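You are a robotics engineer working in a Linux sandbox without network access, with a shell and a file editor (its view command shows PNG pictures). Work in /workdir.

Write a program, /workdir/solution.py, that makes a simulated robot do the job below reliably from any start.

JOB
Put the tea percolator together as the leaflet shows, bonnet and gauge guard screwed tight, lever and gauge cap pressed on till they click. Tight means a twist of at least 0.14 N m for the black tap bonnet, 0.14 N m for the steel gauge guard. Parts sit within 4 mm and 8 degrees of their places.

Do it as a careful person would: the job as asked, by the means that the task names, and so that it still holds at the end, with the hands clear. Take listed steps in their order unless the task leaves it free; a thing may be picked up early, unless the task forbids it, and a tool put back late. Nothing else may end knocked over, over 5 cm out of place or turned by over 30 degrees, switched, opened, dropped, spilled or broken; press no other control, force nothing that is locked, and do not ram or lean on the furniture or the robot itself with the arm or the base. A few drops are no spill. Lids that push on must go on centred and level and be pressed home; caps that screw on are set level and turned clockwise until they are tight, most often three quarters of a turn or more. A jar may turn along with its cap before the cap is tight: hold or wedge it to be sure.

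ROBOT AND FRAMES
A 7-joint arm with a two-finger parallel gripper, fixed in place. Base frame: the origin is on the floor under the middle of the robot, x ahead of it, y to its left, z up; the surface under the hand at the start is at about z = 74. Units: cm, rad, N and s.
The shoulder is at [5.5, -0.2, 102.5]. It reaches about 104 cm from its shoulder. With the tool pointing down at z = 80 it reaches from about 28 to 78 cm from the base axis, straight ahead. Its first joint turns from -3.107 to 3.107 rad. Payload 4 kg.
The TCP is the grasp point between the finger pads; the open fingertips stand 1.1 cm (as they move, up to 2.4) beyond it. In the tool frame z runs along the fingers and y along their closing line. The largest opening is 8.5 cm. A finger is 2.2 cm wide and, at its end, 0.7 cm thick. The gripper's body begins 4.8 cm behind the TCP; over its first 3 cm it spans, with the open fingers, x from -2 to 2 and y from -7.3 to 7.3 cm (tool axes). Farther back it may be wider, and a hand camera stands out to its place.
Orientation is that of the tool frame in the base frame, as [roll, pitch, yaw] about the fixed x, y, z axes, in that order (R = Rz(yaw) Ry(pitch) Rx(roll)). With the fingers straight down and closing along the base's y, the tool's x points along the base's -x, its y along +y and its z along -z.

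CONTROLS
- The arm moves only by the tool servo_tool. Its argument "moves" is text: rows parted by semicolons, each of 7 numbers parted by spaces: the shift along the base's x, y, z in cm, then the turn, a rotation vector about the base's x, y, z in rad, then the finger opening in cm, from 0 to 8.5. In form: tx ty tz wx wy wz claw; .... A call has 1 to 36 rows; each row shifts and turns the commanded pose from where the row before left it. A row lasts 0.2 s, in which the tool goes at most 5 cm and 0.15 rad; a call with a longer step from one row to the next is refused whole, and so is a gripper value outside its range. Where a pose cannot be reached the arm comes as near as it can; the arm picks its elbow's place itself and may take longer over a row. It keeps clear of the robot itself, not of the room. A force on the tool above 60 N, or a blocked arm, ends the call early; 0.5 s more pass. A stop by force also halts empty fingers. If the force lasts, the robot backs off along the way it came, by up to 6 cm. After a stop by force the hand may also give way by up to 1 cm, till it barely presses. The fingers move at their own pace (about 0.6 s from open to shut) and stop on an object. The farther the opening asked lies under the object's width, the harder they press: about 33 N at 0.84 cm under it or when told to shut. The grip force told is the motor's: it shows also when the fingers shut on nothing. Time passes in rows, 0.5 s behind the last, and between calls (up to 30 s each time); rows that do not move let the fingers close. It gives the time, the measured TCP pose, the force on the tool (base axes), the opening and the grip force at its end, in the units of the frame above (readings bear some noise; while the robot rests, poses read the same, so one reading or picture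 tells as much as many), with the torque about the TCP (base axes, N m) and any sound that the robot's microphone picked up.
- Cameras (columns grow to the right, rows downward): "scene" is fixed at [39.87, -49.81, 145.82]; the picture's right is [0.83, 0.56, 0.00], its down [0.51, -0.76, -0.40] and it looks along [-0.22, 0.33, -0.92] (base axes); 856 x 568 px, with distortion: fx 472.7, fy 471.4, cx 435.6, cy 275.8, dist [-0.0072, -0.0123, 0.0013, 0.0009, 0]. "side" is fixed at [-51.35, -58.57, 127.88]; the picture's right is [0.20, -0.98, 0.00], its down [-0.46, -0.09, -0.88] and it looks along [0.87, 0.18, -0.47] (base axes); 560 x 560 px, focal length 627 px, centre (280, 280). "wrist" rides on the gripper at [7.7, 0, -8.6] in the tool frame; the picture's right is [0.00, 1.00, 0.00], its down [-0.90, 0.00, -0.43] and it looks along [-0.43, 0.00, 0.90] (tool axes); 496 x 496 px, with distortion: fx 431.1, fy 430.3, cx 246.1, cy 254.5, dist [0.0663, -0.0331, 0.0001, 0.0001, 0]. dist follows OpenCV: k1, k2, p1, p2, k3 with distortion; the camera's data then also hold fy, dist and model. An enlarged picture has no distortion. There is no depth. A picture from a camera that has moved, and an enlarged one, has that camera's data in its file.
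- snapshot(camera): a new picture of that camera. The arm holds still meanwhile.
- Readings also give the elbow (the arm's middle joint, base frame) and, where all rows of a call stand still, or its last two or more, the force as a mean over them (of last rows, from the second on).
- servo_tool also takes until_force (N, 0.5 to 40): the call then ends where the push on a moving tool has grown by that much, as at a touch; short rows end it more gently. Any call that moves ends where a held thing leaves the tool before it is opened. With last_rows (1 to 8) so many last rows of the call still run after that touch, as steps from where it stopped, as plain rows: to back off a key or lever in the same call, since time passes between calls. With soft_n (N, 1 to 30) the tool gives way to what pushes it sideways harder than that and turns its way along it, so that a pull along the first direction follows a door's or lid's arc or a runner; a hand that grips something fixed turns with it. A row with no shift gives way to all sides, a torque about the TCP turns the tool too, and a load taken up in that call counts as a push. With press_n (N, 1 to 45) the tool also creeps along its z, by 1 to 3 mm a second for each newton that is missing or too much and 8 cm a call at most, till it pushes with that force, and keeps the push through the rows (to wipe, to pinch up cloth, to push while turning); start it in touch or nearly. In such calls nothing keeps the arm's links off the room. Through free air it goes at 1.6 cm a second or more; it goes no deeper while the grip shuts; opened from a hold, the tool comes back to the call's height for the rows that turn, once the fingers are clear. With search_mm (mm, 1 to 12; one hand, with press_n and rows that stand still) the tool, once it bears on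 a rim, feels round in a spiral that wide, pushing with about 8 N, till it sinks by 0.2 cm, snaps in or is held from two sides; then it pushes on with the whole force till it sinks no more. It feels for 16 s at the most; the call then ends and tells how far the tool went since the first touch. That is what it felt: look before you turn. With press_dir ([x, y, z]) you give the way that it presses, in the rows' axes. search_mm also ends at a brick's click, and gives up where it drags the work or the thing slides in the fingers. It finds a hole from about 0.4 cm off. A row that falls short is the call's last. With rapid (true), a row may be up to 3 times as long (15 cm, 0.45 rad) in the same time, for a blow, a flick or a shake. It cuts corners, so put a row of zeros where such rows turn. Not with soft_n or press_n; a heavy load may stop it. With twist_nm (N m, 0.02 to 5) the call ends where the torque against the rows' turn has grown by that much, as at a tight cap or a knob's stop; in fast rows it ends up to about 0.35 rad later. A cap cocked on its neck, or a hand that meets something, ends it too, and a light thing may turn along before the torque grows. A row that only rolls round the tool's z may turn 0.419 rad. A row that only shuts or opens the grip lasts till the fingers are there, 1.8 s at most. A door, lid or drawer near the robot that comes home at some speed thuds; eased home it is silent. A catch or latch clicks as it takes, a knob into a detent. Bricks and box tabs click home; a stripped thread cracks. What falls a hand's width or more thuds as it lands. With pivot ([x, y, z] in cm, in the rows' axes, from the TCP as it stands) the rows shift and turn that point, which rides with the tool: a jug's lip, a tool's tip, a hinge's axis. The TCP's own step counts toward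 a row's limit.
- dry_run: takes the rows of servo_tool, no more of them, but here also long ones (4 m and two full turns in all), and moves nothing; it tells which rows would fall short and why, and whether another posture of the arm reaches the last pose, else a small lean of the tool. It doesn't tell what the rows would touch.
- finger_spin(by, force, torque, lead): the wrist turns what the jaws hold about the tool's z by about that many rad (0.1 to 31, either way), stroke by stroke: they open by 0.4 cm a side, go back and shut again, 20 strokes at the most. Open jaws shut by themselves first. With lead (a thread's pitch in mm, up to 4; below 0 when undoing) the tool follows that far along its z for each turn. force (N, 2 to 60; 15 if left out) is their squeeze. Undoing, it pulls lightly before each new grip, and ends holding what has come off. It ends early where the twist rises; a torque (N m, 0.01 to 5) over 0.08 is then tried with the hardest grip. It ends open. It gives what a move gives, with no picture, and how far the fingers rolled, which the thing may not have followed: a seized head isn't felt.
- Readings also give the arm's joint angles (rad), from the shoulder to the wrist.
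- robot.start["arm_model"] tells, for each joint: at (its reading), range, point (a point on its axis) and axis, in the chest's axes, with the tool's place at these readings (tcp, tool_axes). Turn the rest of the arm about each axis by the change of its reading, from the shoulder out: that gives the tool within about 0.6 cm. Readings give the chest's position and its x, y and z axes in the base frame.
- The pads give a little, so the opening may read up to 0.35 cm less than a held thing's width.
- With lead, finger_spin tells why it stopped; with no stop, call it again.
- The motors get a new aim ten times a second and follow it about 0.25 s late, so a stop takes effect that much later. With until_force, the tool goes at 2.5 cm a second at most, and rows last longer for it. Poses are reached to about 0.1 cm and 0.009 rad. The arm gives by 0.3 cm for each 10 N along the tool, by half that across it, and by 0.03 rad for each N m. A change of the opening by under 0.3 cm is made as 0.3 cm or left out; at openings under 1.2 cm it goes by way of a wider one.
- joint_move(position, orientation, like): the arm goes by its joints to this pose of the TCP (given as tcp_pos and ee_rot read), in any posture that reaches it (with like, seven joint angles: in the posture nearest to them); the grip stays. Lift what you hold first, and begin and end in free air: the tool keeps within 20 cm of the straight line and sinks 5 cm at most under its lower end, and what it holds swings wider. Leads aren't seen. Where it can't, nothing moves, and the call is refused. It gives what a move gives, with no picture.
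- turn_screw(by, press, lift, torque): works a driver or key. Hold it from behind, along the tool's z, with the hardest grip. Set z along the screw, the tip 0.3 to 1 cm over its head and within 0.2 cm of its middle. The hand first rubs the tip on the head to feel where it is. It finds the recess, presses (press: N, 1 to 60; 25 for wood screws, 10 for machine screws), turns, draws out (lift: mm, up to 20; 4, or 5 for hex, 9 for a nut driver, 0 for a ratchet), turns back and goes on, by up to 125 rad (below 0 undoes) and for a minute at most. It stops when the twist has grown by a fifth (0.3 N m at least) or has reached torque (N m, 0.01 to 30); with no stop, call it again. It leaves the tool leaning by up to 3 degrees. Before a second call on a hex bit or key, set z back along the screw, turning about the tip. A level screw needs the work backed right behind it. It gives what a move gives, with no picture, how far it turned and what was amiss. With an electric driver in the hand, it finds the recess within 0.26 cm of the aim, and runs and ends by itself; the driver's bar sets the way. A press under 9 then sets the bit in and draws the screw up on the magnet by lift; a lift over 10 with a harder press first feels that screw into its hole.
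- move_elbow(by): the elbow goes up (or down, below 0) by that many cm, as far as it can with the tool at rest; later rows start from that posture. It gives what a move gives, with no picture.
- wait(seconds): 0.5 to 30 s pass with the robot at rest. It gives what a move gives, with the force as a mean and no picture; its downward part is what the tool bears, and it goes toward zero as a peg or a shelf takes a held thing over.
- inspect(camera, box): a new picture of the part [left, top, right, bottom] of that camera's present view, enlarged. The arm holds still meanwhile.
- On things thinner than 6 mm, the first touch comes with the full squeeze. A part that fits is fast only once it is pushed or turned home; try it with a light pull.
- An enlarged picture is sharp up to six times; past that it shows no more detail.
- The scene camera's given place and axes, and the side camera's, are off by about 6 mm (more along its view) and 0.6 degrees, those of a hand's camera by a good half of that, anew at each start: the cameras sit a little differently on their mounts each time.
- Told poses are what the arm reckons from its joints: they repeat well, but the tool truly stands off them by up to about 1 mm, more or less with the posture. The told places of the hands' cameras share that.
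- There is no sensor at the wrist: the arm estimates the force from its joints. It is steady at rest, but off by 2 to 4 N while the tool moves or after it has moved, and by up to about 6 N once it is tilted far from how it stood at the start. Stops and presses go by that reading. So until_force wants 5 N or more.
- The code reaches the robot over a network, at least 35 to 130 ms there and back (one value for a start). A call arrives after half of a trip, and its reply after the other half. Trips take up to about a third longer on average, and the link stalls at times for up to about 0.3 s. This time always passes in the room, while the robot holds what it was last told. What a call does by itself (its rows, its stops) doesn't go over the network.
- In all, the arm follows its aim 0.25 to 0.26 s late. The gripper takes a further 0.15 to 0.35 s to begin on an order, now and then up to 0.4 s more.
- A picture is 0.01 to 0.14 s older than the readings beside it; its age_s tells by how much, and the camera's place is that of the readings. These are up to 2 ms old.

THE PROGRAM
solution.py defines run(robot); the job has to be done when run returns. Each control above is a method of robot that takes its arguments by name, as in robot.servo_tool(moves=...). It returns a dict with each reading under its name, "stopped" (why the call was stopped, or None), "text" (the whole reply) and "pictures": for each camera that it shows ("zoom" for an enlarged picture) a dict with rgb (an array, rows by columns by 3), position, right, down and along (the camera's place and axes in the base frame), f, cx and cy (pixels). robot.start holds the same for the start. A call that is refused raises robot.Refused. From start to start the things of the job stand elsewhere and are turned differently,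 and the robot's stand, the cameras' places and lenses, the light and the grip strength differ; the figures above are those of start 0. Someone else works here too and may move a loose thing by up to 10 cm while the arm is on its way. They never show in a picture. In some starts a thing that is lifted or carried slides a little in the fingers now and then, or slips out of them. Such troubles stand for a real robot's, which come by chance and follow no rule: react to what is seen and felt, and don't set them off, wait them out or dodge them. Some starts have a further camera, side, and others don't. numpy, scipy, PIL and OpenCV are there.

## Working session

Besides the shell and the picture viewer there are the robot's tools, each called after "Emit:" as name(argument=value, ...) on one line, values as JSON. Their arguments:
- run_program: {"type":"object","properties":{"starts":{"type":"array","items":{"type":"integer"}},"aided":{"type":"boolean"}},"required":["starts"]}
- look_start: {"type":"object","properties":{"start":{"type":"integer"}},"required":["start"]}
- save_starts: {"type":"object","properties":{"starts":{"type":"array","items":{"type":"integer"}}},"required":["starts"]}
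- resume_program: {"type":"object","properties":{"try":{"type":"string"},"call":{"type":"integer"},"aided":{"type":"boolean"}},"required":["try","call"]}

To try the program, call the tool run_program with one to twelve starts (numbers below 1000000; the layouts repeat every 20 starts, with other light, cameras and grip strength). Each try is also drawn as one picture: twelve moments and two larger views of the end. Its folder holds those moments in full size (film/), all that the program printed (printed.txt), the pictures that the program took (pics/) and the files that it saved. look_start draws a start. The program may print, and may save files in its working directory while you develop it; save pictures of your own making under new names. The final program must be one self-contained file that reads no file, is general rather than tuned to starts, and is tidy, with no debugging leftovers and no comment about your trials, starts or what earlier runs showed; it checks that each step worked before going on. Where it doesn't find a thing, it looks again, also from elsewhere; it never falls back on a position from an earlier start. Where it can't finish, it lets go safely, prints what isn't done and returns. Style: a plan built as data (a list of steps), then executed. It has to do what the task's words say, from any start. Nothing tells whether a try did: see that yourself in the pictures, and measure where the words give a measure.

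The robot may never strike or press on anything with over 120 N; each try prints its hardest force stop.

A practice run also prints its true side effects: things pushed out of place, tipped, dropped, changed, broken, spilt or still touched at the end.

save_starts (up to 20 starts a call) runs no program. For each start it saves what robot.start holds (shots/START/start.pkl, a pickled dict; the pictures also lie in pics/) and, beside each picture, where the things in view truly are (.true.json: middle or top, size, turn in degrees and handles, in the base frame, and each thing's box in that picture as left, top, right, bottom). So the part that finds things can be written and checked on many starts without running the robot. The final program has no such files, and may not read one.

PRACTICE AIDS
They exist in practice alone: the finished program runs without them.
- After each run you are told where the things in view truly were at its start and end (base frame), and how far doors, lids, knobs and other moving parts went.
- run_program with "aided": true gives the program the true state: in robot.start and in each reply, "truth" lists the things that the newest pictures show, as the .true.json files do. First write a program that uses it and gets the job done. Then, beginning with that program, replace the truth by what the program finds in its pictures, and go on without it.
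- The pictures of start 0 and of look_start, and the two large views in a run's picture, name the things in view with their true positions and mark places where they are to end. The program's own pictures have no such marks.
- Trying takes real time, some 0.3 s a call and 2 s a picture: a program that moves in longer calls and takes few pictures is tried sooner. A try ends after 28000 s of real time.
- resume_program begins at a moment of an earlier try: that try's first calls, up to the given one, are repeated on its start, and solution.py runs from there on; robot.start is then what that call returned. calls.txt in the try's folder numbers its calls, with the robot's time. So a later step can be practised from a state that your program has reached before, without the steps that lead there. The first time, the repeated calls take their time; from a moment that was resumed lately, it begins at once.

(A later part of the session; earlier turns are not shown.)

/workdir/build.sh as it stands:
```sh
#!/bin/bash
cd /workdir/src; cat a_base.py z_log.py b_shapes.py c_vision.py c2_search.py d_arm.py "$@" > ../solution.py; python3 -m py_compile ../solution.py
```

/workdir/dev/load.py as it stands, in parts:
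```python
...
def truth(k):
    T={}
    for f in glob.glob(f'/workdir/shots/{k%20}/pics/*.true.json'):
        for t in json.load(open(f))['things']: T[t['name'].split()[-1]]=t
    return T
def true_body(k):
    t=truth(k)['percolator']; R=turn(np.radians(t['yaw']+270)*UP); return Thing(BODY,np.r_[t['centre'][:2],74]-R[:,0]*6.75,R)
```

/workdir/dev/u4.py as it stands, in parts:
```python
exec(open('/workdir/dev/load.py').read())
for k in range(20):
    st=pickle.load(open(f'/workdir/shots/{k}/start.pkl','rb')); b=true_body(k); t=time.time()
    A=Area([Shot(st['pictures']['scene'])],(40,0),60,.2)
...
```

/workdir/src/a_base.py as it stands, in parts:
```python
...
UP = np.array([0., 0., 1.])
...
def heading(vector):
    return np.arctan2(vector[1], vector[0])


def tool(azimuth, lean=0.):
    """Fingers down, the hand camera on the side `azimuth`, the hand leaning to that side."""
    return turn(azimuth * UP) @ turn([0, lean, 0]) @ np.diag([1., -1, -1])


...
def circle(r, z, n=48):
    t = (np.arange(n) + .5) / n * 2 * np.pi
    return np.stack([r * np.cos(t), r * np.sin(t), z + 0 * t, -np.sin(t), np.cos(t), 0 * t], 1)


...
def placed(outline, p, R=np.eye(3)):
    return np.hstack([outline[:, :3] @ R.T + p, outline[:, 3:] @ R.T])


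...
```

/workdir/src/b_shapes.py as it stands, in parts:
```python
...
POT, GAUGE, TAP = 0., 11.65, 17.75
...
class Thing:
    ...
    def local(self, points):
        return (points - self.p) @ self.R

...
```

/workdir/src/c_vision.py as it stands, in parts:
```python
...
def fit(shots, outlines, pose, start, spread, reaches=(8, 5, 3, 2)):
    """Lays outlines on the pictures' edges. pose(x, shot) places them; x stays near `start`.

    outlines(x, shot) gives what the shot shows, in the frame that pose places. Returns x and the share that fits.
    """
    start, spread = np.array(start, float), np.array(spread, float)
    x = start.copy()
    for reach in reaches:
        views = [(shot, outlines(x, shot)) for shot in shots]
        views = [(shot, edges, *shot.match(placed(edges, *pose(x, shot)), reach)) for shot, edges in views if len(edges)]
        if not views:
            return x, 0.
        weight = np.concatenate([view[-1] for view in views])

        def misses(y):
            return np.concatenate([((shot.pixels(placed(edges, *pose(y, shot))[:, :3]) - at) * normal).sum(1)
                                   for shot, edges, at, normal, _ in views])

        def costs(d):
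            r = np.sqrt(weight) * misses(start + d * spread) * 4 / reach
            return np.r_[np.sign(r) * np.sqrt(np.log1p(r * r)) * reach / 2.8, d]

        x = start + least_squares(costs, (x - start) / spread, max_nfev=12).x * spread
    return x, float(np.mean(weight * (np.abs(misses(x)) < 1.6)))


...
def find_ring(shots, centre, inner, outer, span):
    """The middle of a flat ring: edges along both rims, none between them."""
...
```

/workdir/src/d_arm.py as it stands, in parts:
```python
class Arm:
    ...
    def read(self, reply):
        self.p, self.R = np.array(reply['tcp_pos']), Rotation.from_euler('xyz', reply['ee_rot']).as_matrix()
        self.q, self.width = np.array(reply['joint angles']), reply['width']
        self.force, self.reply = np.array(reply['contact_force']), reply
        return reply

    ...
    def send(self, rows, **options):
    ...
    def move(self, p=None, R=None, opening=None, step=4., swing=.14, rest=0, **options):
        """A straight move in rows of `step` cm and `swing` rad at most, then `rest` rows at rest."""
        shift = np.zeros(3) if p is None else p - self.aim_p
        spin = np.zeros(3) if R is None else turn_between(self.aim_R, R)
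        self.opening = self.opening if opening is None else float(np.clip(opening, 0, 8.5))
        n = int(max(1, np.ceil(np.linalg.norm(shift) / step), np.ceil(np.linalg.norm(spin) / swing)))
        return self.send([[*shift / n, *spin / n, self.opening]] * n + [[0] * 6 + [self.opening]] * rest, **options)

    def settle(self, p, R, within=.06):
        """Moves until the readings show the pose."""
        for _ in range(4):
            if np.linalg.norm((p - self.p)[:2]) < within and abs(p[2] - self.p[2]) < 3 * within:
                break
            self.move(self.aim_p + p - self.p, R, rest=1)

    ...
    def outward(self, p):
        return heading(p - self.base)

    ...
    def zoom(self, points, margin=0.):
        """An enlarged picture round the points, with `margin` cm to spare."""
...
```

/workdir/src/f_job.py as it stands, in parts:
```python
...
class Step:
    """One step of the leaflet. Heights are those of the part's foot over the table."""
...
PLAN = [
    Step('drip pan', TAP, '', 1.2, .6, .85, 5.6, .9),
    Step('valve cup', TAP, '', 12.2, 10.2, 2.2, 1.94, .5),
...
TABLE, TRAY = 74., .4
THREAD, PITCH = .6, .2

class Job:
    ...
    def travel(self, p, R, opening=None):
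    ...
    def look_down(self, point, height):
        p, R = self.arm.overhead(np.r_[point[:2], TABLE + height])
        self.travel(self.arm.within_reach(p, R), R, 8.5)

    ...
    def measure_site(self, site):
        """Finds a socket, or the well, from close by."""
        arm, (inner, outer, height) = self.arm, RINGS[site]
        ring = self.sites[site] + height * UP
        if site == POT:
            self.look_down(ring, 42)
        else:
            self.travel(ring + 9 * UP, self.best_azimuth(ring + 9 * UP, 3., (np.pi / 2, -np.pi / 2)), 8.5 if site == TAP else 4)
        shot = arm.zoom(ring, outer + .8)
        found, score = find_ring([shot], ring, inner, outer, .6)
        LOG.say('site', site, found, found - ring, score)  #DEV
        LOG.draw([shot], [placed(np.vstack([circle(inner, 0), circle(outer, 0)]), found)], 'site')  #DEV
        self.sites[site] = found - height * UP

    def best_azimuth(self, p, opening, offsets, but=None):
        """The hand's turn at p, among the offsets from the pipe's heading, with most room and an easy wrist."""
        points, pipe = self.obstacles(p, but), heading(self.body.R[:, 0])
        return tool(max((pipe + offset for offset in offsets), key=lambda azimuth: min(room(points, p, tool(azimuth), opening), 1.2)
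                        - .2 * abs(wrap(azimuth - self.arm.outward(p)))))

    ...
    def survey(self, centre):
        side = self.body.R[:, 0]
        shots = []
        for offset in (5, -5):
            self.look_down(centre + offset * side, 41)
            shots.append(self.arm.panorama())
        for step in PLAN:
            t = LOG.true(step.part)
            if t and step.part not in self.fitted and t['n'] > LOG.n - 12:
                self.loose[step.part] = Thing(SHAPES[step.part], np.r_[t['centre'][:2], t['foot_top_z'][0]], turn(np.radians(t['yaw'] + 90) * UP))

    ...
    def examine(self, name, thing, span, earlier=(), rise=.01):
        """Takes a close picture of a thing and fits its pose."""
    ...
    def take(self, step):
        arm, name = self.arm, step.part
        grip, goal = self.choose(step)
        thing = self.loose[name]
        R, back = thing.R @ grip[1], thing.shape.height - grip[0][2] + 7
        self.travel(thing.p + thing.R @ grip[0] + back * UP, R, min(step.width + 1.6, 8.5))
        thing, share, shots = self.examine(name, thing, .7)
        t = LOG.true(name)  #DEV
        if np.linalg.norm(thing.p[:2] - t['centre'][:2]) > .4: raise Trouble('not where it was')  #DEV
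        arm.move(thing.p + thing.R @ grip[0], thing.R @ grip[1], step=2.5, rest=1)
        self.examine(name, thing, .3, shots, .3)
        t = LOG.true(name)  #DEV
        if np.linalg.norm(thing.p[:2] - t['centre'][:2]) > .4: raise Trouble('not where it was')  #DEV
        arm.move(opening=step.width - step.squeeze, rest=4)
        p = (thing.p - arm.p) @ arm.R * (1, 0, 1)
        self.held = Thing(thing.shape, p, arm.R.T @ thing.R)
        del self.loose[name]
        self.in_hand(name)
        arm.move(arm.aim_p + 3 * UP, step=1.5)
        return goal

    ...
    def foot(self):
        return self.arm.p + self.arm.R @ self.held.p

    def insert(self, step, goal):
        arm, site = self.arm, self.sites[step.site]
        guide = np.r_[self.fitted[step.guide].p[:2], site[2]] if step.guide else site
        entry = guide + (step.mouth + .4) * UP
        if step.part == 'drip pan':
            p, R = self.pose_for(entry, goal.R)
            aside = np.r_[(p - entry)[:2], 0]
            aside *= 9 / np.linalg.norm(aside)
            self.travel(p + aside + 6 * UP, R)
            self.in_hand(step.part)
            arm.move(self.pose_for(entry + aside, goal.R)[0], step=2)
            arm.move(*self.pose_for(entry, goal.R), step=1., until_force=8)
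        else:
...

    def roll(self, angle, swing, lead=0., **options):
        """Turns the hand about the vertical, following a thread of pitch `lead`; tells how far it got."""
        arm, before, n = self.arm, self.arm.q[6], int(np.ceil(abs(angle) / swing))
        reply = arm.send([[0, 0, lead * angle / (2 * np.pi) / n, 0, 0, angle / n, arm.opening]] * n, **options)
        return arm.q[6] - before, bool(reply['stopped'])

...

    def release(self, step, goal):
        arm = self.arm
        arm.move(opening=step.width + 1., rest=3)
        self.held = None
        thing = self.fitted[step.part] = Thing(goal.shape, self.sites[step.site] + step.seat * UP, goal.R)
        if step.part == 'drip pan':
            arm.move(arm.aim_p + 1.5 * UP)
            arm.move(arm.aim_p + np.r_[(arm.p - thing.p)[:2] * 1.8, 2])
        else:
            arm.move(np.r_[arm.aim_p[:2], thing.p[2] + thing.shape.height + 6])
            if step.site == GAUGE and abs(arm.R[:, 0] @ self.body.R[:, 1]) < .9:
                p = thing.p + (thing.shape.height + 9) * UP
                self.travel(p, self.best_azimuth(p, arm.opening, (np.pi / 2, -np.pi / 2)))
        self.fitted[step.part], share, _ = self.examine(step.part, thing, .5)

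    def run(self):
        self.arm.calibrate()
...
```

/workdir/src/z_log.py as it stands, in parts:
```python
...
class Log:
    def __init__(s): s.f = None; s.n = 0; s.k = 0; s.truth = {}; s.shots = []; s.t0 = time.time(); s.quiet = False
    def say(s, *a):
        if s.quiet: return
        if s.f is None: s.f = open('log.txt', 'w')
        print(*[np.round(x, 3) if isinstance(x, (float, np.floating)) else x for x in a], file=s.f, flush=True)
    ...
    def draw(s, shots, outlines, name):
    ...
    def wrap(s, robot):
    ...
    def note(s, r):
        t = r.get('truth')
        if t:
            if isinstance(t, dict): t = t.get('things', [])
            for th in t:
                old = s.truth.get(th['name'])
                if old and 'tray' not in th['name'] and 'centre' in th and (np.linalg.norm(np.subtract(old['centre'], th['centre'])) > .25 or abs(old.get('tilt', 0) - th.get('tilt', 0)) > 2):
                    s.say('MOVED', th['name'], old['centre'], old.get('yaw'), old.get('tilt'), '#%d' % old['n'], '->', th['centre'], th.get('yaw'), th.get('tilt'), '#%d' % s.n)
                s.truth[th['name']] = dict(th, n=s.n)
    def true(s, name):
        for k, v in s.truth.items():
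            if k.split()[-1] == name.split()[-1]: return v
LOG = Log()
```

```bash
cd /workdir; cat > /tmp/a.py <<'E'
exec(open('/workdir/dev/load.py').read())
for k in range(20):
    T=truth(k); s=pickle.load(open(f'shots/{k}/start.pkl','rb')); b=true_body(k)
    loc=lambda n: np.round(b.local(np.array(T[n]['centre']))[:2],0) if n in T else None
    trays=[]
    for f in glob.glob(f'/workdir/shots/{k}/pics/*.true.json'):
        for t in json.load(open(f))['things']:
            if 'tray' in t['name'] and (t['name'],t['centre']) not in [(x['name'],x['centre']) for x in trays]: trays.append(t)
    print(k, T['percolator']['foot_top_z'][0], np.round(b.p[:2]), round(np.degrees(heading(b.R[:,0]))), list(s['pictures']), [(t['name'].split()[0], np.round(b.local(np.array(t['centre']))[:2],1).tolist(), t['size'][:2], round(t['yaw']-T['percolator']['yaw'])) for t in trays], 'pl',loc('plunger'),'tube',loc('tube'), round(np.linalg.norm(np.subtract(T['plunger']['centre'],T['tube']['centre'])[:2]),1) if 'tube' in T and 'plunger' in T else None)
names=set()
for k in range(20):
    for f in glob.glob(f'/workdir/shots/{k}/pics/*.true.json'):
        names|={t['name'] for t in json.load(open(f))['things']}
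print(names)
E
python3 /tmp/a.py
```

```text
0 74.0 [ 36. -37.] 135 ['scene', 'wrist', 'side'] [('teal', [4.1, 28.2], [29.0, 35.0], 1)] pl [17. 20.] tube [17. 26.] 6.0
1 74.0 [46.  9.] 180 ['scene', 'wrist', 'side'] [('teal', [4.3, -28.0], [29.0, 35.0], 0)] pl [17. 19.] tube [17. 25.] 6.0
2 74.0 [ 44. -45.] 138 ['scene', 'wrist', 'side'] [('teal', [7.1, 27.7], [29.0, 35.0], -3)] pl [19. 18.] tube [19. 24.] 6.0
3 74.0 [ 35. -44.] 135 ['scene', 'wrist', 'side'] [('teal', [4.1, 27.9], [29.0, 35.0], 0), ('teal', [4.2, -28.0], [29.0, 35.0], 0)] pl [17. 19.] tube [17. 25.] 6.0
4 74.0 [ 39. -47.] 137 ['scene', 'wrist', 'side'] [] pl [17. 19.] tube [18. 25.] 6.0
5 74.0 [46. -1.] 180 ['scene', 'wrist', 'side'] [('teal', [3.8, 27.8], [29.0, 35.0], 0)] pl [16. 19.] tube [16. 25.] 6.0
6 74.0 [46. -1.] 180 ['scene', 'wrist', 'side'] [('teal', [4.0, -27.3], [29.0, 35.0], 0)] pl [17. 19.] tube [17. 25.] 6.0
7 74.0 [ 34. -43.] 132 ['scene', 'wrist', 'side'] [('teal', [8.3, -29.4], [29.0, 35.0], 4)] pl [18. 20.] tube [18. 26.] 5.9
8 74.0 [ 32. -40.] 135 ['scene', 'wrist', 'side'] [('teal', [4.2, -28.0], [29.0, 35.0], 0)] pl [17. 19.] tube [17. 24.] 5.9
9 74.0 [ 35. -37.] 135 ['scene', 'wrist', 'side'] [('teal', [3.6, 28.4], [29.0, 35.0], 3)] pl [17. 20.] tube [16. 26.] 6.0
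10 74.0 [ 43. -30.] 135 ['scene', 'wrist', 'side'] [('teal', [3.9, 28.1], [29.0, 35.0], 1)] pl [17. 19.] tube [16. 25.] 6.1
11 74.0 [ 39. -33.] 135 ['scene', 'wrist', 'side'] [('teal', [4.2, 28.0], [29.0, 35.0], 0), ('teal', [4.2, -28.0], [29.0, 35.0], 0)] pl [17. 19.] tube [17. 25.] 5.9
12 74.0 [47. -1.] 178 ['scene', 'wrist', 'side'] [('teal', [5.4, -30.2], [29.0, 35.0], 8)] pl [17. 20.] tube [17. 26.] 6.0
13 74.0 [ 41. -42.] 138 ['scene', 'wrist', 'side'] [('teal', [4.9, -27.7], [29.0, 35.0], -3)] pl [20. 19.] tube [20. 25.] 6.0
14 74.0 [49. -1.] -179 ['scene', 'wrist', 'side'] [] pl [20. 19.] tube [20. 25.] 6.0
15 74.0 [ 35. -37.] 135 ['scene', 'wrist', 'side'] [('teal', [4.1, -28.6], [29.0, 35.0], 3)] pl [17. 19.] tube [17. 25.] 6.0
16 74.0 [ 43. -38.] 134 ['scene', 'wrist', 'side'] [('teal', [5.4, 27.5], [29.0, 35.0], 1)] pl [18. 19.] tube [18. 25.] 6.0
17 74.0 [46. -6.] 180 ['scene', 'wrist', 'side'] [('teal', [3.6, -29.9], [29.0, 35.0], 6)] pl [17. 19.] tube [17. 25.] 6.0
18 74.0 [ 46. -11.] 180 ['scene', 'wrist', 'side'] [('teal', [3.9, -30.6], [29.0, 35.0], -1)] pl [17. 19.] tube [17. 25.] 6.0
19 74.0 [48.  9.] 180 ['scene', 'wrist', 'side'] [('teal', [6.0, 28.2], [29.0, 35.0], 0)] pl [19. 19.] tube [19. 25.] 6.0
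{'steel riser stem', 'steel basket cover', 'steel gauge guard', 'teal parts tray', 'leaflet', 'blue gauge cap', 'white valve cup', 'orange gauge seal', 'red tap lever', 'tea percolator', 'black tap bonnet', 'grey drip pan', 'steel tea basket', 'percolator lid', 'clear gauge tube', 'brass plunger'}
```

```bash
cd /workdir; python3 - <<'E'
import re
s=open('src/f_job.py').read()
s=s.replace("Step('drip pan', TAP, '', 1.2, .6,","Step('drip pan', TAP, '', 1.2, .8,")
a=s.index("    def roll(self"); b=s.index("    def release(self")
s=s[:a]+'''    def roll(self, angle, swing, drop=0., **options):
        """Turns the hand clockwise about the vertical while it sinks by `drop`; tells how far it got."""
        arm, before, n = self.arm, heading(self.arm.R[:, 0]), int(np.ceil(abs(angle) / swing))
        reply = arm.send([[0, 0, -drop / n, 0, 0, -angle / n, arm.opening]] * n, **options)
        return angle / 2 + wrap(before - heading(arm.R[:, 0]) - angle / 2), bool(reply['stopped'])

    def screw(self, step):
        arm, site = self.arm, self.sites[step.site]
        full, turned, twists = THREAD / PITCH * 2 * np.pi, 0., []
        top = arm.p[2] - (self.foot()[2] - site[2] - step.seat - THREAD)
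        left = wrap(heading(arm.R[:, 0]) - arm.outward(arm.p)) + STROKE / 2
        while turned < full + 2 * np.pi:
            if left < .3:
                arm.move(opening=step.width + .9, rest=3)
                self.roll(left - STROKE, .41)
                arm.settle(np.r_[site[:2], top - THREAD * min(turned / full, 1)], tool(heading(arm.R[:, 0])))
                arm.move(opening=0, rest=3)
                left = STROKE
            free = turned < full - 1.2
            angle = min(left, full - .9 - turned) if free else .3
            drop = arm.aim_p[2] - top + THREAD * min((turned + angle) / full, 1)
            got, stopped = self.roll(angle, .3 if free else .05, drop, twist_nm=.35)
            turned, left = turned + got, left - got
            twists.append(.3 if stopped else arm.reply['moment'][2])
            LOG.say('stroke', got, stopped, turned / 2 / np.pi, arm.p[2] - top, arm.reply['moment'][2], arm.reply['gripper_force'])  #DEV
            if turned > full - .5 and np.mean(twists[-5:]) > .17 and (turned > full + 1 or min(twists[-4:]) >= .3):
                return
            if len(twists) > 60:
                break
        print('not tight', step.part, twists)

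'''+s[b:]
s=s.replace("THREAD, PITCH = .6, .2","THREAD, PITCH, STROKE = .6, .2, 5.4")
a=s.index("        if site == POT:\n            self.look_down(ring, 42)"); b=s.index("    def best_azimuth")
s=s[:a]+'''        found = []
        for side in (1, -1):
            if site == POT:
                R = tool(arm.outward(ring) + side * np.pi / 2, np.arcsin(arm.axes[0, 2]))
                self.travel(ring + 33 * UP - R @ arm.eye, R, 8.5)
            else:
                self.travel(ring + 9 * UP, tool(heading(self.body.R[:, 0]) + side * np.pi / 2), 8.5 if site == TAP else 4)
            shot = arm.zoom(ring, outer + .8)
            middle, score = find_ring([shot], ring, inner, outer, .6)
            found.append(middle)
            LOG.say('site', site, middle, middle - ring, score)  #DEV
            LOG.draw([shot], [placed(np.vstack([circle(inner, 0), circle(outer, 0)]), middle)], 'site')  #DEV
        bias = (found[1] - found[0]) / 2 @ arm.R
        t = LOG.true('percolator')  #DEV
        LOG.say('bias', site, bias, 'mean', np.mean(found, 0), 'true', t['centre'], t['yaw'])  #DEV
        if site == TAP:
            arm.eye = arm.eye - bias
        self.sites[site] = np.mean(found, 0) - height * UP

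'''+s[b:]
s=s.replace("        guide = np.r_[self.fitted[step.guide].p[:2], site[2]] if step.guide else site\n","        guide = np.r_[self.fitted[step.guide].p[:2], site[2]] if step.guide else site\n        LOG.say('guide', guide - site)  #DEV\n")
s=s.replace("        del self.loose[name]\n","        del self.loose[name]\n        LOG.held = name  #DEV\n")
s=s.replace("        self.fitted[step.part], share, _ = self.examine(step.part, thing, .5)\n","        self.fitted[step.part], share, _ = self.examine(step.part, thing, .5)\n        LOG.held = None  #DEV\n")
open('src/f_job.py','w').write(s)
s=open('src/z_log.py').read()
s=s.replace("s.quiet = False","s.quiet = False; s.held = None")
s=s.replace("if old and 'tray' not in th['name'] and","if old and 'tray' not in th['name'] and not (s.held and s.held.split()[-1] == th['name'].split()[-1]) and")
open('src/z_log.py','w').write(s)
E
./build.sh f_job.py
```

```text
(no output)
```

Emit:
run_program(starts=[2,3,4,5], aided=true)

```text
start 2: the program ran to its end; ended at 769 s after 511 calls; force stops 0; side effects: none; picture: runs/015_start2/film.png
truly, at the start (base frame, cm): tea percolator middle [38.6, -40.4, 85.2], turned -132.0 degrees; white valve cup middle [35.7, -62.6, 75.9], turned -135.0 degrees; brass plunger middle [17.3, -45.6, 77.2], turned -135.0 degrees; orange gauge seal middle [21.1, -76.7, 75.2], turned -135.0 degrees; clear gauge tube middle [13.1, -49.9, 78.7], turned -135.0 degrees; steel riser stem middle [5.5, -57.8, 80.8], turned -135.0 degrees; steel tea basket middle [75.6, -20.9, 76.4], turned 51.0 degrees; steel basket cover middle [65.1, -32.2, 75.7], turned 25.0 degrees; percolator lid middle [56.7, -14.2, 76.8], turned -134.0 degrees; grey drip pan middle [25.1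, -58.3, 75.4], turned -135.0 degrees; black tap bonnet middle [30.1, -67.5, 75.8], turned -135.0 degrees; red tap lever middle [25.6, -72.3, 77.5], turned -135.0 degrees; steel gauge guard middle [14.1, -60.1, 78.9], turned -135.0 degrees; blue gauge cap middle [9.4, -64.8, 75.9], turned -135.0 degrees; teal parts tray middle [19.8, -60.8, 75.1], turned -135.0 degrees
truly, at the end (base frame, cm): tea percolator middle [38.6, -40.3, 85.2], turned -133.0 degrees; white valve cup middle [30.7, -32.8, 85.7], turned -135.0 degrees; brass plunger middle [30.7, -32.8, 87.8], turned -141.0 degrees; orange gauge seal middle [21.1, -76.7, 75.2], turned -135.0 degrees; clear gauge tube middle [35.1, -37.0, 89.5], turned -120.0 degrees; steel riser stem middle [43.6, -44.9, 88.4], turned -105.0 degrees; steel tea basket middle [43.7, -44.9, 91.5], turned 14.0 degrees; steel basket cover middle [43.7, -45.0, 94.2], turned 10.0 degrees; percolator lid middle [43.7, -45.0, 98.1], turned -164.0 degrees; grey drip pan middle [30.7, -32.8, 75.8], turned -133.0 degrees; black tap bonnet middle [30.6, -32.8, 86.6], turned -120.0 degrees; red tap lever middle [25.6, -72.3, 77.5], turned -135.0 degrees; steel gauge guard middle [35.1, -37.0, 89.3], turned -120.0 degrees; blue gauge cap middle [35.1, -37.0, 94.5], turned -120.0 degrees
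lever lost
{'name': 'red tap lever', 'centre': [25.6, -72.3, 77.5], 'size': [2.5, 2.3, 6.2], 'yaw': -135.0, 'tilt': 0, 'foot_top_z': [74.4, 80.6], 'n': 172}
lever lost
{'name': 'red tap lever', 'centre': [25.6, -72.3, 77.5], 'size': [2.5, 2.3, 6.2], 'yaw': -135.0, 'tilt': 0, 'foot_top_z': [74.4, 80.6], 'n': 202}
lever lost
{'name': 'red tap lever', 'centre': [25.6, -72.3, 77.5], 'size': [2.5, 2.3, 6.2], 'yaw': -135.0, 'tilt': 0, 'foot_top_z': [74.4, 80.6], 'n': 232}
seal lost
{'name': 'orange gauge seal', 'centre': [21.1, -76.7, 75.2], 'size': [1.2, 1.2, 1.6], 'yaw': -135.0, 'tilt': 0, 'foot_top_z': [74.4, 76.0], 'n': 270}
seal lost
{'name': 'orange gauge seal', 'centre': [21.1, -76.7, 75.2], 'size': [1.2, 1.2, 1.6], 'yaw': -135.0, 'tilt': 0, 'foot_top_z': [74.4, 76.0], 'n': 300}
seal lost
{'name': 'orange gauge seal', 'centre': [21.1, -76.7, 75.2], 'size': [1.2, 1.2, 1.6], 'yaw': -135.0, 'tilt': 0, 'foot_top_z': [74.4, 76.0], 'n': 330}
solution.py:852: RuntimeWarning: invalid value encountered in arccos
  LOG.say('choose', step.part, best[1], best[2], best[3][0], np.degrees(heading((thing.R @ best[3][1])[:, 0])), np.degrees(heading((best[4].R @ best[3][1])[:, 0])), np.degrees(np.arccos(-best[3][1][2, 2])))  #DEV
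real 458

start 3: the program ran to its end; ended at 641 s after 433 calls; force stops 0; side effects: none; picture: runs/015_start3/film.png
truly, at the start (base frame, cm): tea percolator middle [30.7, -39.2, 85.2], turned -135.0 degrees; white valve cup middle [28.7, -62.6, 75.9], turned -135.0 degrees; brass plunger middle [10.3, -45.6, 77.2], turned -135.0 degrees; orange gauge seal middle [14.1, -76.7, 75.2], turned -135.0 degrees; clear gauge tube middle [6.0, -49.8, 78.7], turned -135.0 degrees; steel riser stem middle [-1.5, -57.8, 80.8], turned -135.0 degrees; steel tea basket middle [67.5, -23.5, 76.4], turned -124.0 degrees; steel basket cover middle [54.0, -36.2, 75.7], turned 25.0 degrees; percolator lid middle [47.4, -16.2, 76.8], turned -135.0 degrees; grey drip pan middle [18.1, -58.3, 75.4], turned -135.0 degrees; black tap bonnet middle [23.0, -67.5, 75.8], turned -135.0 degrees; red tap lever middle [18.6, -72.3, 77.5], turned -135.0 degrees; steel gauge guard middle [7.1, -60.1, 78.9], turned -135.0 degrees; blue gauge cap middle [2.4, -64.8, 75.9], turned -135.0 degrees; teal parts tray middle [12.8, -60.8, 75.1], turned -135.0 degrees; teal parts tray middle [52.3, -21.2, 74.7], turned -135.0 degrees
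truly, at the end (base frame, cm): tea percolator middle [30.7, -39.2, 85.2], turned -135.0 degrees; white valve cup middle [23.0, -31.3, 85.7], turned -135.0 degrees; brass plunger middle [23.1, -31.3, 87.8], turned -120.0 degrees; orange gauge seal middle [14.1, -76.7, 75.2], turned -135.0 degrees; clear gauge tube middle [27.3, -35.8, 89.5], turned -105.0 degrees; steel riser stem middle [35.6, -43.8, 88.4], turned -105.0 degrees; steel tea basket middle [35.5, -43.8, 91.5], turned -175.0 degrees; steel basket cover middle [35.6, -43.8, 94.2], turned 10.0 degrees; percolator lid middle [35.6, -44.1, 98.1], turned -150.0 degrees; grey drip pan middle [23.1, -31.3, 75.8], turned -135.0 degrees; black tap bonnet middle [23.0, -31.4, 86.6], turned -135.0 degrees; red tap lever middle [23.0, -31.4, 91.1], turned -135.0 degrees; steel gauge guard middle [27.3, -35.7, 89.3], turned -105.0 degrees; blue gauge cap middle [27.3, -35.7, 94.5], turned -120.0 degrees
seal lost
{'name': 'orange gauge seal', 'centre': [14.1, -76.7, 75.2], 'size': [1.2, 1.2, 1.6], 'yaw': -135.0, 'tilt': 0, 'foot_top_z': [74.4, 76.0], 'n': 203}
seal lost
{'name': 'orange gauge seal', 'centre': [14.1, -76.7, 75.2], 'size': [1.2, 1.2, 1.6], 'yaw': -135.0, 'tilt': 0, 'foot_top_z': [74.4, 76.0], 'n': 233}
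seal lost
{'name': 'orange gauge seal', 'centre': [14.1, -76.7, 75.2], 'size': [1.2, 1.2, 1.6], 'yaw': -135.0, 'tilt': 0, 'foot_top_z': [74.4, 76.0], 'n': 263}
solution.py:852: RuntimeWarning: invalid value encountered in arccos
  LOG.say('choose', step.part, best[1], best[2], best[3][0], np.degrees(heading((thing.R @ best[3][1])[:, 0])), np.degrees(heading((best[4].R @ best[3][1])[:, 0])), np.degrees(np.arccos(-best[3][1][2, 2])))  #DEV
real 410

start 4: the program ran to its end; ended at 755 s after 512 calls; force stops 0; side effects: none; picture: runs/015_start4/film.png
truly, at the start (base frame, cm): tea percolator middle [34.4, -42.7, 85.2], turned -133.0 degrees; white valve cup middle [32.2, -66.1, 75.9], turned -135.0 degrees; brass plunger middle [13.8, -49.1, 77.2], turned -135.0 degrees; orange gauge seal middle [17.6, -80.2, 75.2], turned -135.0 degrees; clear gauge tube middle [9.6, -53.4, 78.7], turned -135.0 degrees; steel riser stem middle [2.0, -61.4, 80.8], turned -135.0 degrees; steel tea basket middle [70.7, -22.4, 76.4], turned 85.0 degrees; steel basket cover middle [61.9, -35.5, 75.7], turned -129.0 degrees; percolator lid middle [52.7, -19.0, 76.8], turned -129.0 degrees; grey drip pan middle [21.6, -61.9, 75.4], turned -135.0 degrees; black tap bonnet middle [26.5, -71.1, 75.8], turned -135.0 degrees; red tap lever middle [22.1, -75.8, 77.5], turned -135.0 degrees; steel gauge guard middle [10.6, -63.6, 78.9], turned -135.0 degrees; blue gauge cap middle [5.9, -68.4, 75.9], turned -135.0 degrees
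truly, at the end (base frame, cm): tea percolator middle [34.2, -42.5, 85.2], turned -134.0 degrees; white valve cup middle [26.3, -35.0, 85.7], turned -135.0 degrees; brass plunger middle [26.3, -34.9, 87.8], turned -120.0 degrees; orange gauge seal middle [17.6, -80.2, 75.2], turned -135.0 degrees; clear gauge tube middle [30.6, -39.2, 89.5], turned -124.0 degrees; steel riser stem middle [39.0, -47.2, 88.4], turned -90.0 degrees; steel tea basket middle [39.1, -47.3, 91.5], turned 55.0 degrees; steel basket cover middle [39.2, -47.3, 94.2], turned -129.0 degrees; percolator lid middle [39.1, -47.4, 98.1], turned -159.0 degrees; grey drip pan middle [26.4, -34.8, 75.8], turned -134.0 degrees; black tap bonnet middle [26.3, -34.9, 86.6], turned -135.0 degrees; red tap lever middle [22.1, -75.8, 77.5], turned -135.0 degrees; steel gauge guard middle [30.7, -39.2, 89.3], turned -120.0 degrees; blue gauge cap middle [30.7, -39.2, 94.5], turned -75.0 degrees
bonnet lost
{'name': 'black tap bonnet', 'centre': [26.5, -71.1, 75.8], 'size': [4.0, 4.0, 2.8], 'yaw': -135.0, 'tilt': 0, 'foot_top_z': [74.4, 77.2], 'n': 126}
bonnet lost
{'name': 'black tap bonnet', 'centre': [26.5, -71.1, 75.8], 'size': [4.0, 4.0, 2.8], 'yaw': -135.0, 'tilt': 0, 'foot_top_z': [74.4, 77.2], 'n': 154}
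lever lost
{'name': 'red tap lever', 'centre': [22.1, -75.8, 77.5], 'size': [2.5, 2.3, 6.2], 'yaw': -135.0, 'tilt': 0, 'foot_top_z': [74.4, 80.6], 'n': 218}
lever lost
{'name': 'red tap lever', 'centre': [22.1, -75.8, 77.5], 'size': [2.5, 2.3, 6.2], 'yaw': -135.0, 'tilt': 0, 'foot_top_z': [74.4, 80.6], 'n': 241}
lever lost
{'name': 'red tap lever', 'centre': [22.1, -75.8, 77.5], 'size': [2.5, 2.3, 6.2], 'yaw': -135.0, 'tilt': 0, 'foot_top_z': [74.4, 80.6], 'n': 264}
seal lost
{'name': 'orange gauge seal', 'centre': [17.6, -80.2, 75.2], 'size': [1.2, 1.2, 1.6], 'yaw': -135.0, 'tilt': 0, 'foot_top_z': [74.4, 76.0], 'n': 302}
seal not where it was
{'name': 'orange gauge seal', 'centre': [17.6, -80.2, 75.2], 'size': [1.2, 1.2, 1.6], 'yaw': -135.0, 'tilt': 0, 'foot_top_z': [74.4, 76.0], 'n': 319}
seal not where it was
{'name': 'orange gauge seal', 'centre': [17.6, -80.2, 75.2], 'size': [1.2, 1.2, 1.6], 'yaw': -135.0, 'tilt': 0, 'foot_top_z': [74.4, 76.0], 'n': 336}
real 449

start 5: the program ran to its end; ended at 757 s after 435 calls; force stops 10, the hardest at 84 N; side effects: pot tube on the floor; picture: runs/015_start5/film.png
truly, at the start (base frame, cm): tea percolator middle [39.5, -1.0, 85.2], turned -90.0 degrees; white valve cup middle [54.9, -18.9, 75.9], turned -90.0 degrees; brass plunger middle [29.9, -19.8, 77.2], turned -90.0 degrees; orange gauge seal middle [54.5, -39.2, 75.2], turned -90.0 degrees; clear gauge tube middle [29.9, -25.8, 78.7], turned -90.0 degrees; steel riser stem middle [30.2, -36.8, 80.8], turned -90.0 degrees; steel tea basket middle [53.0, 33.9, 76.4], turned -90.0 degrees; percolator lid middle [35.5, 26.9, 76.8], turned -90.0 degrees; grey drip pan middle [44.4, -23.3, 75.4], turned -90.0 degrees; black tap bonnet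 middle [54.4, -26.4, 75.8], turned -90.0 degrees; red tap lever middle [54.6, -32.9, 77.5], turned -90.0 degrees; steel gauge guard middle [37.9, -32.3, 78.9], turned -90.0 degrees; blue gauge cap middle [37.8, -39.0, 75.9], turned -90.0 degrees; teal parts tray middle [42.4, -28.8, 75.1], turned -90.0 degrees
truly, at the end (base frame, cm): tea percolator middle [35.6, 0.6, 85.2], turned -96.0 degrees; white valve cup middle [24.8, 1.8, 85.7], turned -81.0 degrees; brass plunger middle [24.8, 1.8, 87.8], turned -89.0 degrees; orange gauge seal middle [34.8, 5.5, 75.6], turned -83.0 degrees; clear gauge tube middle [28.6, -14.1, 0.6], turned 90.0 degrees; steel riser stem middle [48.0, -1.8, 89.0], turned -56.0 degrees; steel tea basket middle [42.9, -0.3, 86.5], turned -109.0 degrees; percolator lid middle [45.8, -1.4, 98.9], turned -135.0 degrees; grey drip pan middle [24.9, 1.8, 75.8], turned -96.0 degrees; black tap bonnet middle [24.8, 1.8, 86.6], turned -82.0 degrees; red tap lever middle [33.1, 10.7, 75.0], turned 85.0 degrees; steel gauge guard middle [36.6, 13.8, 76.2], turned 159.0 degrees; blue gauge cap middle [34.6, -6.6, 75.7], turned 149.0 degrees
basket not where it was
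{'name': 'steel tea basket', 'centre': [47.0, 35.4, 76.4], 'size': [9.1, 9.1, 4.0], 'yaw': -88.0, 'tilt': 0, 'foot_top_z': [74.4, 78.4], 'n': 362}
real 479
```

```bash
cd /workdir; grep -nE "STEP|TROUBLE|SLID|SEARCHED|REFUSED|touch|pressed|MOVED|bias|calib|force on|above" runs/015_start5/log.txt | cut -c1-220 | head -60
```

```text
3:calib [ 0.321 -0.078  0.189  0.006  0.005 -0.002] 0.457 1.613
23:bias 17.75 [ 0.029 -0.014  0.   ] mean [28.478 -1.003 86.212] true [39.5, -1.0, 85.2] -90.0
24:STEP drip pan 0 real 36.626
42:   #58 servo 5 {'until_force': 6} [28.47 -4.95 77.74] err [-0.01 -0.02  0.49] [-0.    -0.    -0.004] F [-0.1, 0.5, -1.0] M [-0.15, 0.02, -0.02] w 5.62 44.2 q7 2.35 t 82.4 | stopped in row 5: the force on the tool chan
43:touch drip pan [ 0.005 -0.024  0.789] 0.8
48:STEP valve cup 0 real 56.448
66:touch valve cup [ 0.046 -0.004 10.145] 10.2
70:STEP plunger 0 real 77.822
87:   #95 servo 11 {'until_force': 6} [28.56 -0.92 90.58] err [0.08 0.03 0.47] [ 0.002  0.002 -0.002] F [1.2, 0.2, 1.2] M [0.0, 0.1, -0.05] w 0.79 39.0 q7 0.05 t 133.5 | stopped in row 11: the force on the tool changed b
88:touch plunger [ 0.108  0.092 10.967] 11.0
92:STEP bonnet 0 real 92.823
109:   #113 servo 12 {'until_force': 6} [28.48 -1.06 88.65] err [-0.04 -0.04  0.49] [-0.001 -0.002 -0.004] F [0.6, -1.0, 1.0] M [0.15, 0.02, 0.07] w 3.85 44.2 q7 -0.51 t 158.7 | stopped in row 12: the force on the tool c
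110:touch bonnet [-0.033 -0.039 11.788] 11.8
152:STEP lever 0 real 158.893
155:MOVED tea percolator [39.4, -0.9, 85.2] -91.0 0 #144 -> [37.6, -4.3, 85.2] -73.0 0 #145
156:MOVED white valve cup [28.5, -0.8, 85.7] -76.0 0 #144 -> [27.2, -7.5, 85.7] -56.0 0 #145
157:MOVED brass plunger [28.5, -0.7, 87.8] -62.0 0 #144 -> [27.3, -7.5, 87.8] -65.0 0 #145
158:MOVED clear gauge tube [29.9, -25.8, 78.7] -90.0 0 #144 -> [29.9, -26.1, 78.7] -90.0 0 #145
159:MOVED grey drip pan [28.4, -0.8, 75.8] -91.0 0 #144 -> [27.2, -7.6, 75.8] -73.0 0 #145
160:MOVED black tap bonnet [28.5, -0.8, 86.6] -76.0 0 #144 -> [27.2, -7.5, 86.6] -58.0 0 #145
176:touch lever [ 0.073  0.067 13.531] 14.0
178:pressed lever [0.088 0.077 8.351] []
191:bias 11.65 [ 0.032 -0.137 -0.001] mean [35.138 -0.559 85.862] true [37.6, -4.3, 85.2] -73.0
192:STEP seal 0 real 186.805
208:   #185 servo 3  [35.23 -0.57 92.58] err [0.17 0.   3.08] [-0.021 -0.061 -0.009] F [-4.3, -0.7, 3.5] M [0.05, -0.38, -0.27] w 1.15 19.5 q7 -0.02 t 295.2 | stopped in row 3: the force on the tool passed its limit at 6
209:   #186 servo 2  [35.24 -0.57 92.6 ] err [0.18 0.   3.1 ] [-0.019 -0.065 -0.005] F [-2.2, 0.7, -0.8] M [-0.09, -0.08, -0.18] w 1.15 19.0 q7 -0.02 t 296.1 | stopped in row 2: the force on the tool passed its limit at 
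210:   #187 servo 2  [35.23 -0.59 92.57] err [ 0.17 -0.02  3.07] [-0.021 -0.065 -0.005] F [-4.9, 1.7, 4.7] M [-0.28, -0.28, -0.12] w 1.15 19.0 q7 -0.02 t 297.1 | stopped in row 2: the force on the tool passed its limit a
211:   #188 servo 2  [35.24 -0.6  92.57] err [ 0.18 -0.03  3.07] [-0.017 -0.068 -0.002] F [-3.5, 1.2, 1.7] M [-0.08, -0.12, -0.01] w 1.15 19.9 q7 -0.01 t 298.0 | stopped in row 2: the force on the tool passed its limit a
212:   #189 servo 2  [35.23 -0.53 92.55] err [0.17 0.04 3.05] [-0.019 -0.068 -0.003] F [-6.1, 1.8, 6.9] M [-0.19, -0.34, -0.1] w 1.15 19.7 q7 -0.02 t 299.0 | stopped in row 2: the force on the tool passed its limit at 66
213:   #190 servo 4 {'until_force': 6} [35.24 -0.53 92.56] err [0.01 0.   1.16] [ 0.     0.    -0.002] F [-2.1, 1.9, 5.9] M [-0.26, -0.05, -0.1] w 1.15 18.7 q7 -0.02 t 300.0 | stopped in row 2: the force on the tool chan
214:touch seal [ 0.399 -0.023 15.325] 11.2
215:   #191 servo 21 {'press_n': 10, 'search_mm': 4} [34.67 -0.27 86.69] err [-0.57  0.26 -5.87] [ 0.076  0.048 -0.017] F [0.7, 0.0, -1.4] M [0.04, 0.17, -0.2] w 1.15 19.8 q7 0.14 t 307.5 | stopped in row 21: it sank and
217:SEARCHED seal [-0.315  0.479  9.45 ] 11.2
219:touch seal [-0.345  0.479 11.21 ] 11.2
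226:STEP guard 0 real 219.415
244:touch guard [-0.02   0.011 10.859] 11.4
245:MOVED tea percolator [37.6, -4.3, 85.2] -73.0 0 #214 -> [37.7, -4.5, 85.4] -73.0 1 #215
246:MOVED white valve cup [27.2, -7.5, 85.7] -56.0 0 #214 -> [27.4, -7.8, 86.0] -56.0 1 #215
247:MOVED brass plunger [27.2, -7.5, 87.8] -66.0 0 #214 -> [27.4, -7.8, 88.1] -66.0 1 #215
248:MOVED orange gauge seal [34.9, -0.1, 75.6] -59.0 0 #214 -> [34.8, -0.1, 75.9] -59.0 1 #215
249:MOVED grey drip pan [27.2, -7.6, 75.8] -73.0 0 #214 -> [27.2, -7.8, 76.1] -73.0 1 #215
250:MOVED black tap bonnet [27.2, -7.5, 86.6] -58.0 0 #214 -> [27.3, -7.7, 86.9] -58.0 1 #215
253:MOVED tea percolator [37.7, -4.5, 85.4] -73.0 1 #215 -> [37.6, -4.3, 85.2] -72.0 0 #216
254:MOVED white valve cup [27.4, -7.8, 86.0] -56.0 1 #215 -> [27.2, -7.7, 85.7] -56.0 0 #216
255:MOVED brass plunger [27.4, -7.8, 88.1] -66.0 1 #215 -> [27.3, -7.6, 87.8] -65.0 0 #216
256:MOVED orange gauge seal [34.8, -0.1, 75.9] -59.0 1 #215 -> [34.8, -0.2, 75.6] -59.0 0 #216
257:MOVED grey drip pan [27.2, -7.8, 76.1] -73.0 1 #215 -> [27.2, -7.8, 75.8] -73.0 0 #216
258:MOVED black tap bonnet [27.3, -7.7, 86.9] -58.0 1 #215 -> [27.2, -7.6, 86.6] -58.0 0 #216
262:MOVED tea percolator [37.6, -4.3, 85.3] -72.0 0 #217 -> [37.2, 3.3, 85.9] -101.0 4 #218
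263:MOVED white valve cup [27.2, -7.7, 85.7] -56.0 0 #217 -> [26.6, 5.5, 86.5] -85.0 4 #218
264:MOVED brass plunger [27.3, -7.7, 87.8] -65.0 0 #217 -> [26.7, 5.6, 88.6] -94.0 4 #218
265:MOVED orange gauge seal [34.8, -0.2, 75.6] -59.0 0 #217 -> [36.5, 7.6, 75.9] -88.0 4 #218
266:MOVED grey drip pan [27.2, -7.8, 75.8] -73.0 0 #217 -> [26.2, 4.7, 76.6] -102.0 4 #218
267:MOVED black tap bonnet [27.2, -7.6, 86.6] -58.0 0 #217 -> [26.5, 5.6, 87.4] -87.0 4 #218
268:MOVED red tap lever [31.3, 2.7, 75.2] -68.0 87 #217 -> [33.2, 10.7, 75.2] 85.0 87 #218
270:MOVED tea percolator [37.2, 3.3, 85.9] -101.0 4 #218 -> [37.3, 2.7, 85.7] -101.0 2 #219
271:MOVED white valve cup [26.6, 5.5, 86.5] -85.0 4 #218 -> [26.7, 4.9, 86.5] -85.0 2 #219
272:MOVED brass plunger [26.7, 5.6, 88.6] -94.0 4 #218 -> [26.7, 4.9, 88.6] -94.0 1 #219
273:MOVED black tap bonnet [26.5, 5.6, 87.4] -87.0 4 #218 -> [26.6, 4.9, 87.4] -87.0 2 #219
275:MOVED tea percolator [37.3, 2.7, 85.7] -101.0 2 #219 -> [37.4, 2.5, 85.9] -101.0 3 #220
```

```bash
cd /workdir; for k in 2 3 4; do echo == $k; grep -E "SLID|SEARCHED|REFUSED|touch|pressed|MOVED|bias|calib|guide" runs/015_start$k/log.txt | grep -v "^SLID" | cut -c1-130 | tr '\n' ';' | sed 's/  */ /g'; echo; done
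```

```text
== 2
calib [ 0.268 -0.027 0.384 0.002 -0. 0. ] 0.471 1.664;bias 17.75 [0.041 0.002 0. ] mean [ 30.512 -33.008 86.211] true [38.6, -40.4, 85.2] -132.0;guide [0. 0. 0.];touch drip pan [-0.031 -0.035 0.749] 0.8;guide [0. 0. 0.];touch valve cup [ 0.02 -0.001 10.157] 10.2;guide [ 0.05 -0.022 0. ];touch plunger [ 0.039 0.005 10.909] 11.0;guide [0.012 0.053 0. ];touch bonnet [ 0.008 0.049 12.056] 11.8;guide [0.012 0.053 0. ];guide [0.012 0.053 0. ];guide [0.012 0.053 0. ];bias 11.65 [-0.05 -0.031 -0. ] mean [ 35.109 -37.021 85.861] true [38.6, -40.3, 85.2] -133.0;guide [0. 0. 0.];guide [0. 0. 0.];guide [0. 0. 0.];guide [0. 0. 0.];touch guard [-0.043 0.017 11.371] 11.4;guide [0.017 0.031 0. ];touch tube [ 0.004 0.018 12.571] 12.8;guide [0.017 0.031 0. ];touch cap [ 0.042 0.033 19.011] 18.9;pressed cap [ 0.023 -0.011 18.651] ['heard: snap'];bias 0.0 [ 0.019 -0.002 0.009] mean [ 43.652 -44.991 82.911] true [38.6, -40.3, 85.2] -133.0;guide [0. 0. 0.];touch stem [ 0.028 -0.003 8.236] 8.0;guide [-0.048 0.101 0. ];touch basket [ 0.024 0.036 15.389] 15.5;guide [0.004 0.043 0. ];touch cover [ 0.019 0.007 18.924] 18.9;guide [0. 0. 0.];touch lid [ 0.054 -0.049 21.72 ] 21.7;pressed lid [ 0.054 -0.049 21.72 ] [];
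== 3
calib [ 0.227 0.12 -0.659 -0.006 0.001 -0.003] 0.367 1.545;bias 17.75 [-0.01 -0.01 0. ] mean [ 22.994 -31.472 86.207] true [30.7, -39.2, 85.2] -135.0;guide [0. 0. 0.];touch drip pan [0.003 0.06 0.763] 0.8;guide [0. 0. 0.];touch valve cup [-0.012 0.004 10.209] 10.2;guide [-0.005 0.038 0. ];touch plunger [ 0.009 0.087 10.948] 11.0;guide [-0.005 0.071 0. ];touch bonnet [-0.04 -0.001 11.819] 11.8;guide [-0.005 0.071 0. ];touch lever [ 0.066 0.11 14.093] 14.0;pressed lever [ 0.104 0.126 13.953] ['heard: snap'];bias 11.65 [ 0.006 -0.017 -0. ] mean [ 27.298 -35.737 85.857] true [30.7, -39.2, 85.2] -135.0;guide [0. 0. 0.];guide [0. 0. 0.];guide [0. 0. 0.];guide [0. 0. 0.];touch guard [-0.022 0.046 11.436] 11.4;guide [0.01 0.005 0. ];touch tube [-0.012 -0.005 12.538] 12.8;guide [0.01 0.005 0. ];touch cap [-0.003 -0.004 19.014] 18.9;pressed cap [ 0.025 0.03 18.864] ['heard: snap'];bias 0.0 [-0.015 -0.081 -0.007] mean [ 35.539 -44.044 82.907] true [30.7, -39.1, 85.2] -135.0;guide [0. 0. 0.];touch stem [0.039 0.019 8.035] 8.0;guide [0.02 0.088 0. ];touch basket [ 0.027 0.138 15.428] 15.5;guide [-0.015 0.271 0. ];touch cover [ 0.05 0.265 18.908] 18.9;guide [0. 0. 0.];touch lid [-0.019 -0.009 21.695] 21.7;pressed lid [-0.015 -0.048 21.685] [];
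== 4
calib [-0.163 -0.431 0.042 -0.001 -0.004 0.005] 0.349 0.736;bias 17.75 [-0.092 0.008 -0. ] mean [ 26.513 -35.205 86.203] true [34.4, -42.7, 85.2] -133.0;guide [0. 0. 0.];touch drip pan [0.05 0.013 0.751] 0.8;guide [0. 0. 0.];touch valve cup [-0.027 0.019 10.198] 10.2;guide [-0.062 0.003 0. ];touch plunger [-0.05 0.027 10.932] 11.0;guide [-0.024 0.079 0. ];guide [-0.024 0.079 0. ];guide [-0.024 0.079 0. ];touch bonnet [-0.03 0.03 11.782] 11.8;MOVED tea percolator [34.4, -42.7, 85.2] -133.0 0 #169 -> [34.2, -42.5, 85.2] -134.0 0 #170;MOVED white valve cup [26.5, -35.2, 85.7] -135.0 0 #169 -> [26.4, -34.9, 85.7] -135.0 0 #170;MOVED brass plunger [26.5, -35.2, 87.8] -120.0 0 #169 -> [26.4, -34.9, 87.8] -121.0 0 #170;MOVED grey drip pan [26.6, -35.1, 75.8] -133.0 0 #169 -> [26.5, -34.8, 75.8] -134.0 0 #170;MOVED white valve cup [26.4, -34.9, 85.7] -135.0 0 #174 -> [26.2, -35.2, 85.7] -134.0 0 #175;MOVED brass plunger [26.4, -34.8, 87.8] -121.0 0 #174 -> [26.2, -35.1, 87.8] -120.0 0 #175;MOVED grey drip pan [26.5, -34.8, 75.8] -134.0 0 #174 -> [26.3, -35.0, 75.8] -133.0 0 #175;bias 11.65 [ 0.018 -0.017 -0. ] mean [ 30.645 -39.229 85.853] true [34.2, -42.6, 85.2] -134.0;guide [0. 0. 0.];guide [0. 0. 0.];touch guard [ 0.05 -0.113 11.406] 11.4;guide [-0.055 0.025 0. ];touch tube [-0.007 -0.034 12.545] 12.8;guide [-0.055 0.025 0. ];touch cap [-0.066 0.076 18.989] 18.9;pressed cap [-0.037 0.09 18.839] ['heard: snap'];bias 0.0 [ 0.026 -0.016 0.012] mean [ 39.077 -47.287 82.903] true [34.2, -42.5, 85.2] -134.0;guide [0. 0. 0.];touch stem [ 0.003 -0.011 7.997] 8.0;guide [0.014 0.014 0. ];touch basket [ 0.021 -0.067 15.498] 15.5;guide [ 0.009 -0.058 0. ];touch cover [ 0.032 -0.069 18.911] 18.9;guide [0. 0. 0.];touch lid [ 0.009 -0.043 21.691] 21.7;pressed lid [ 0.031 -0.1 21.682]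 [];
```

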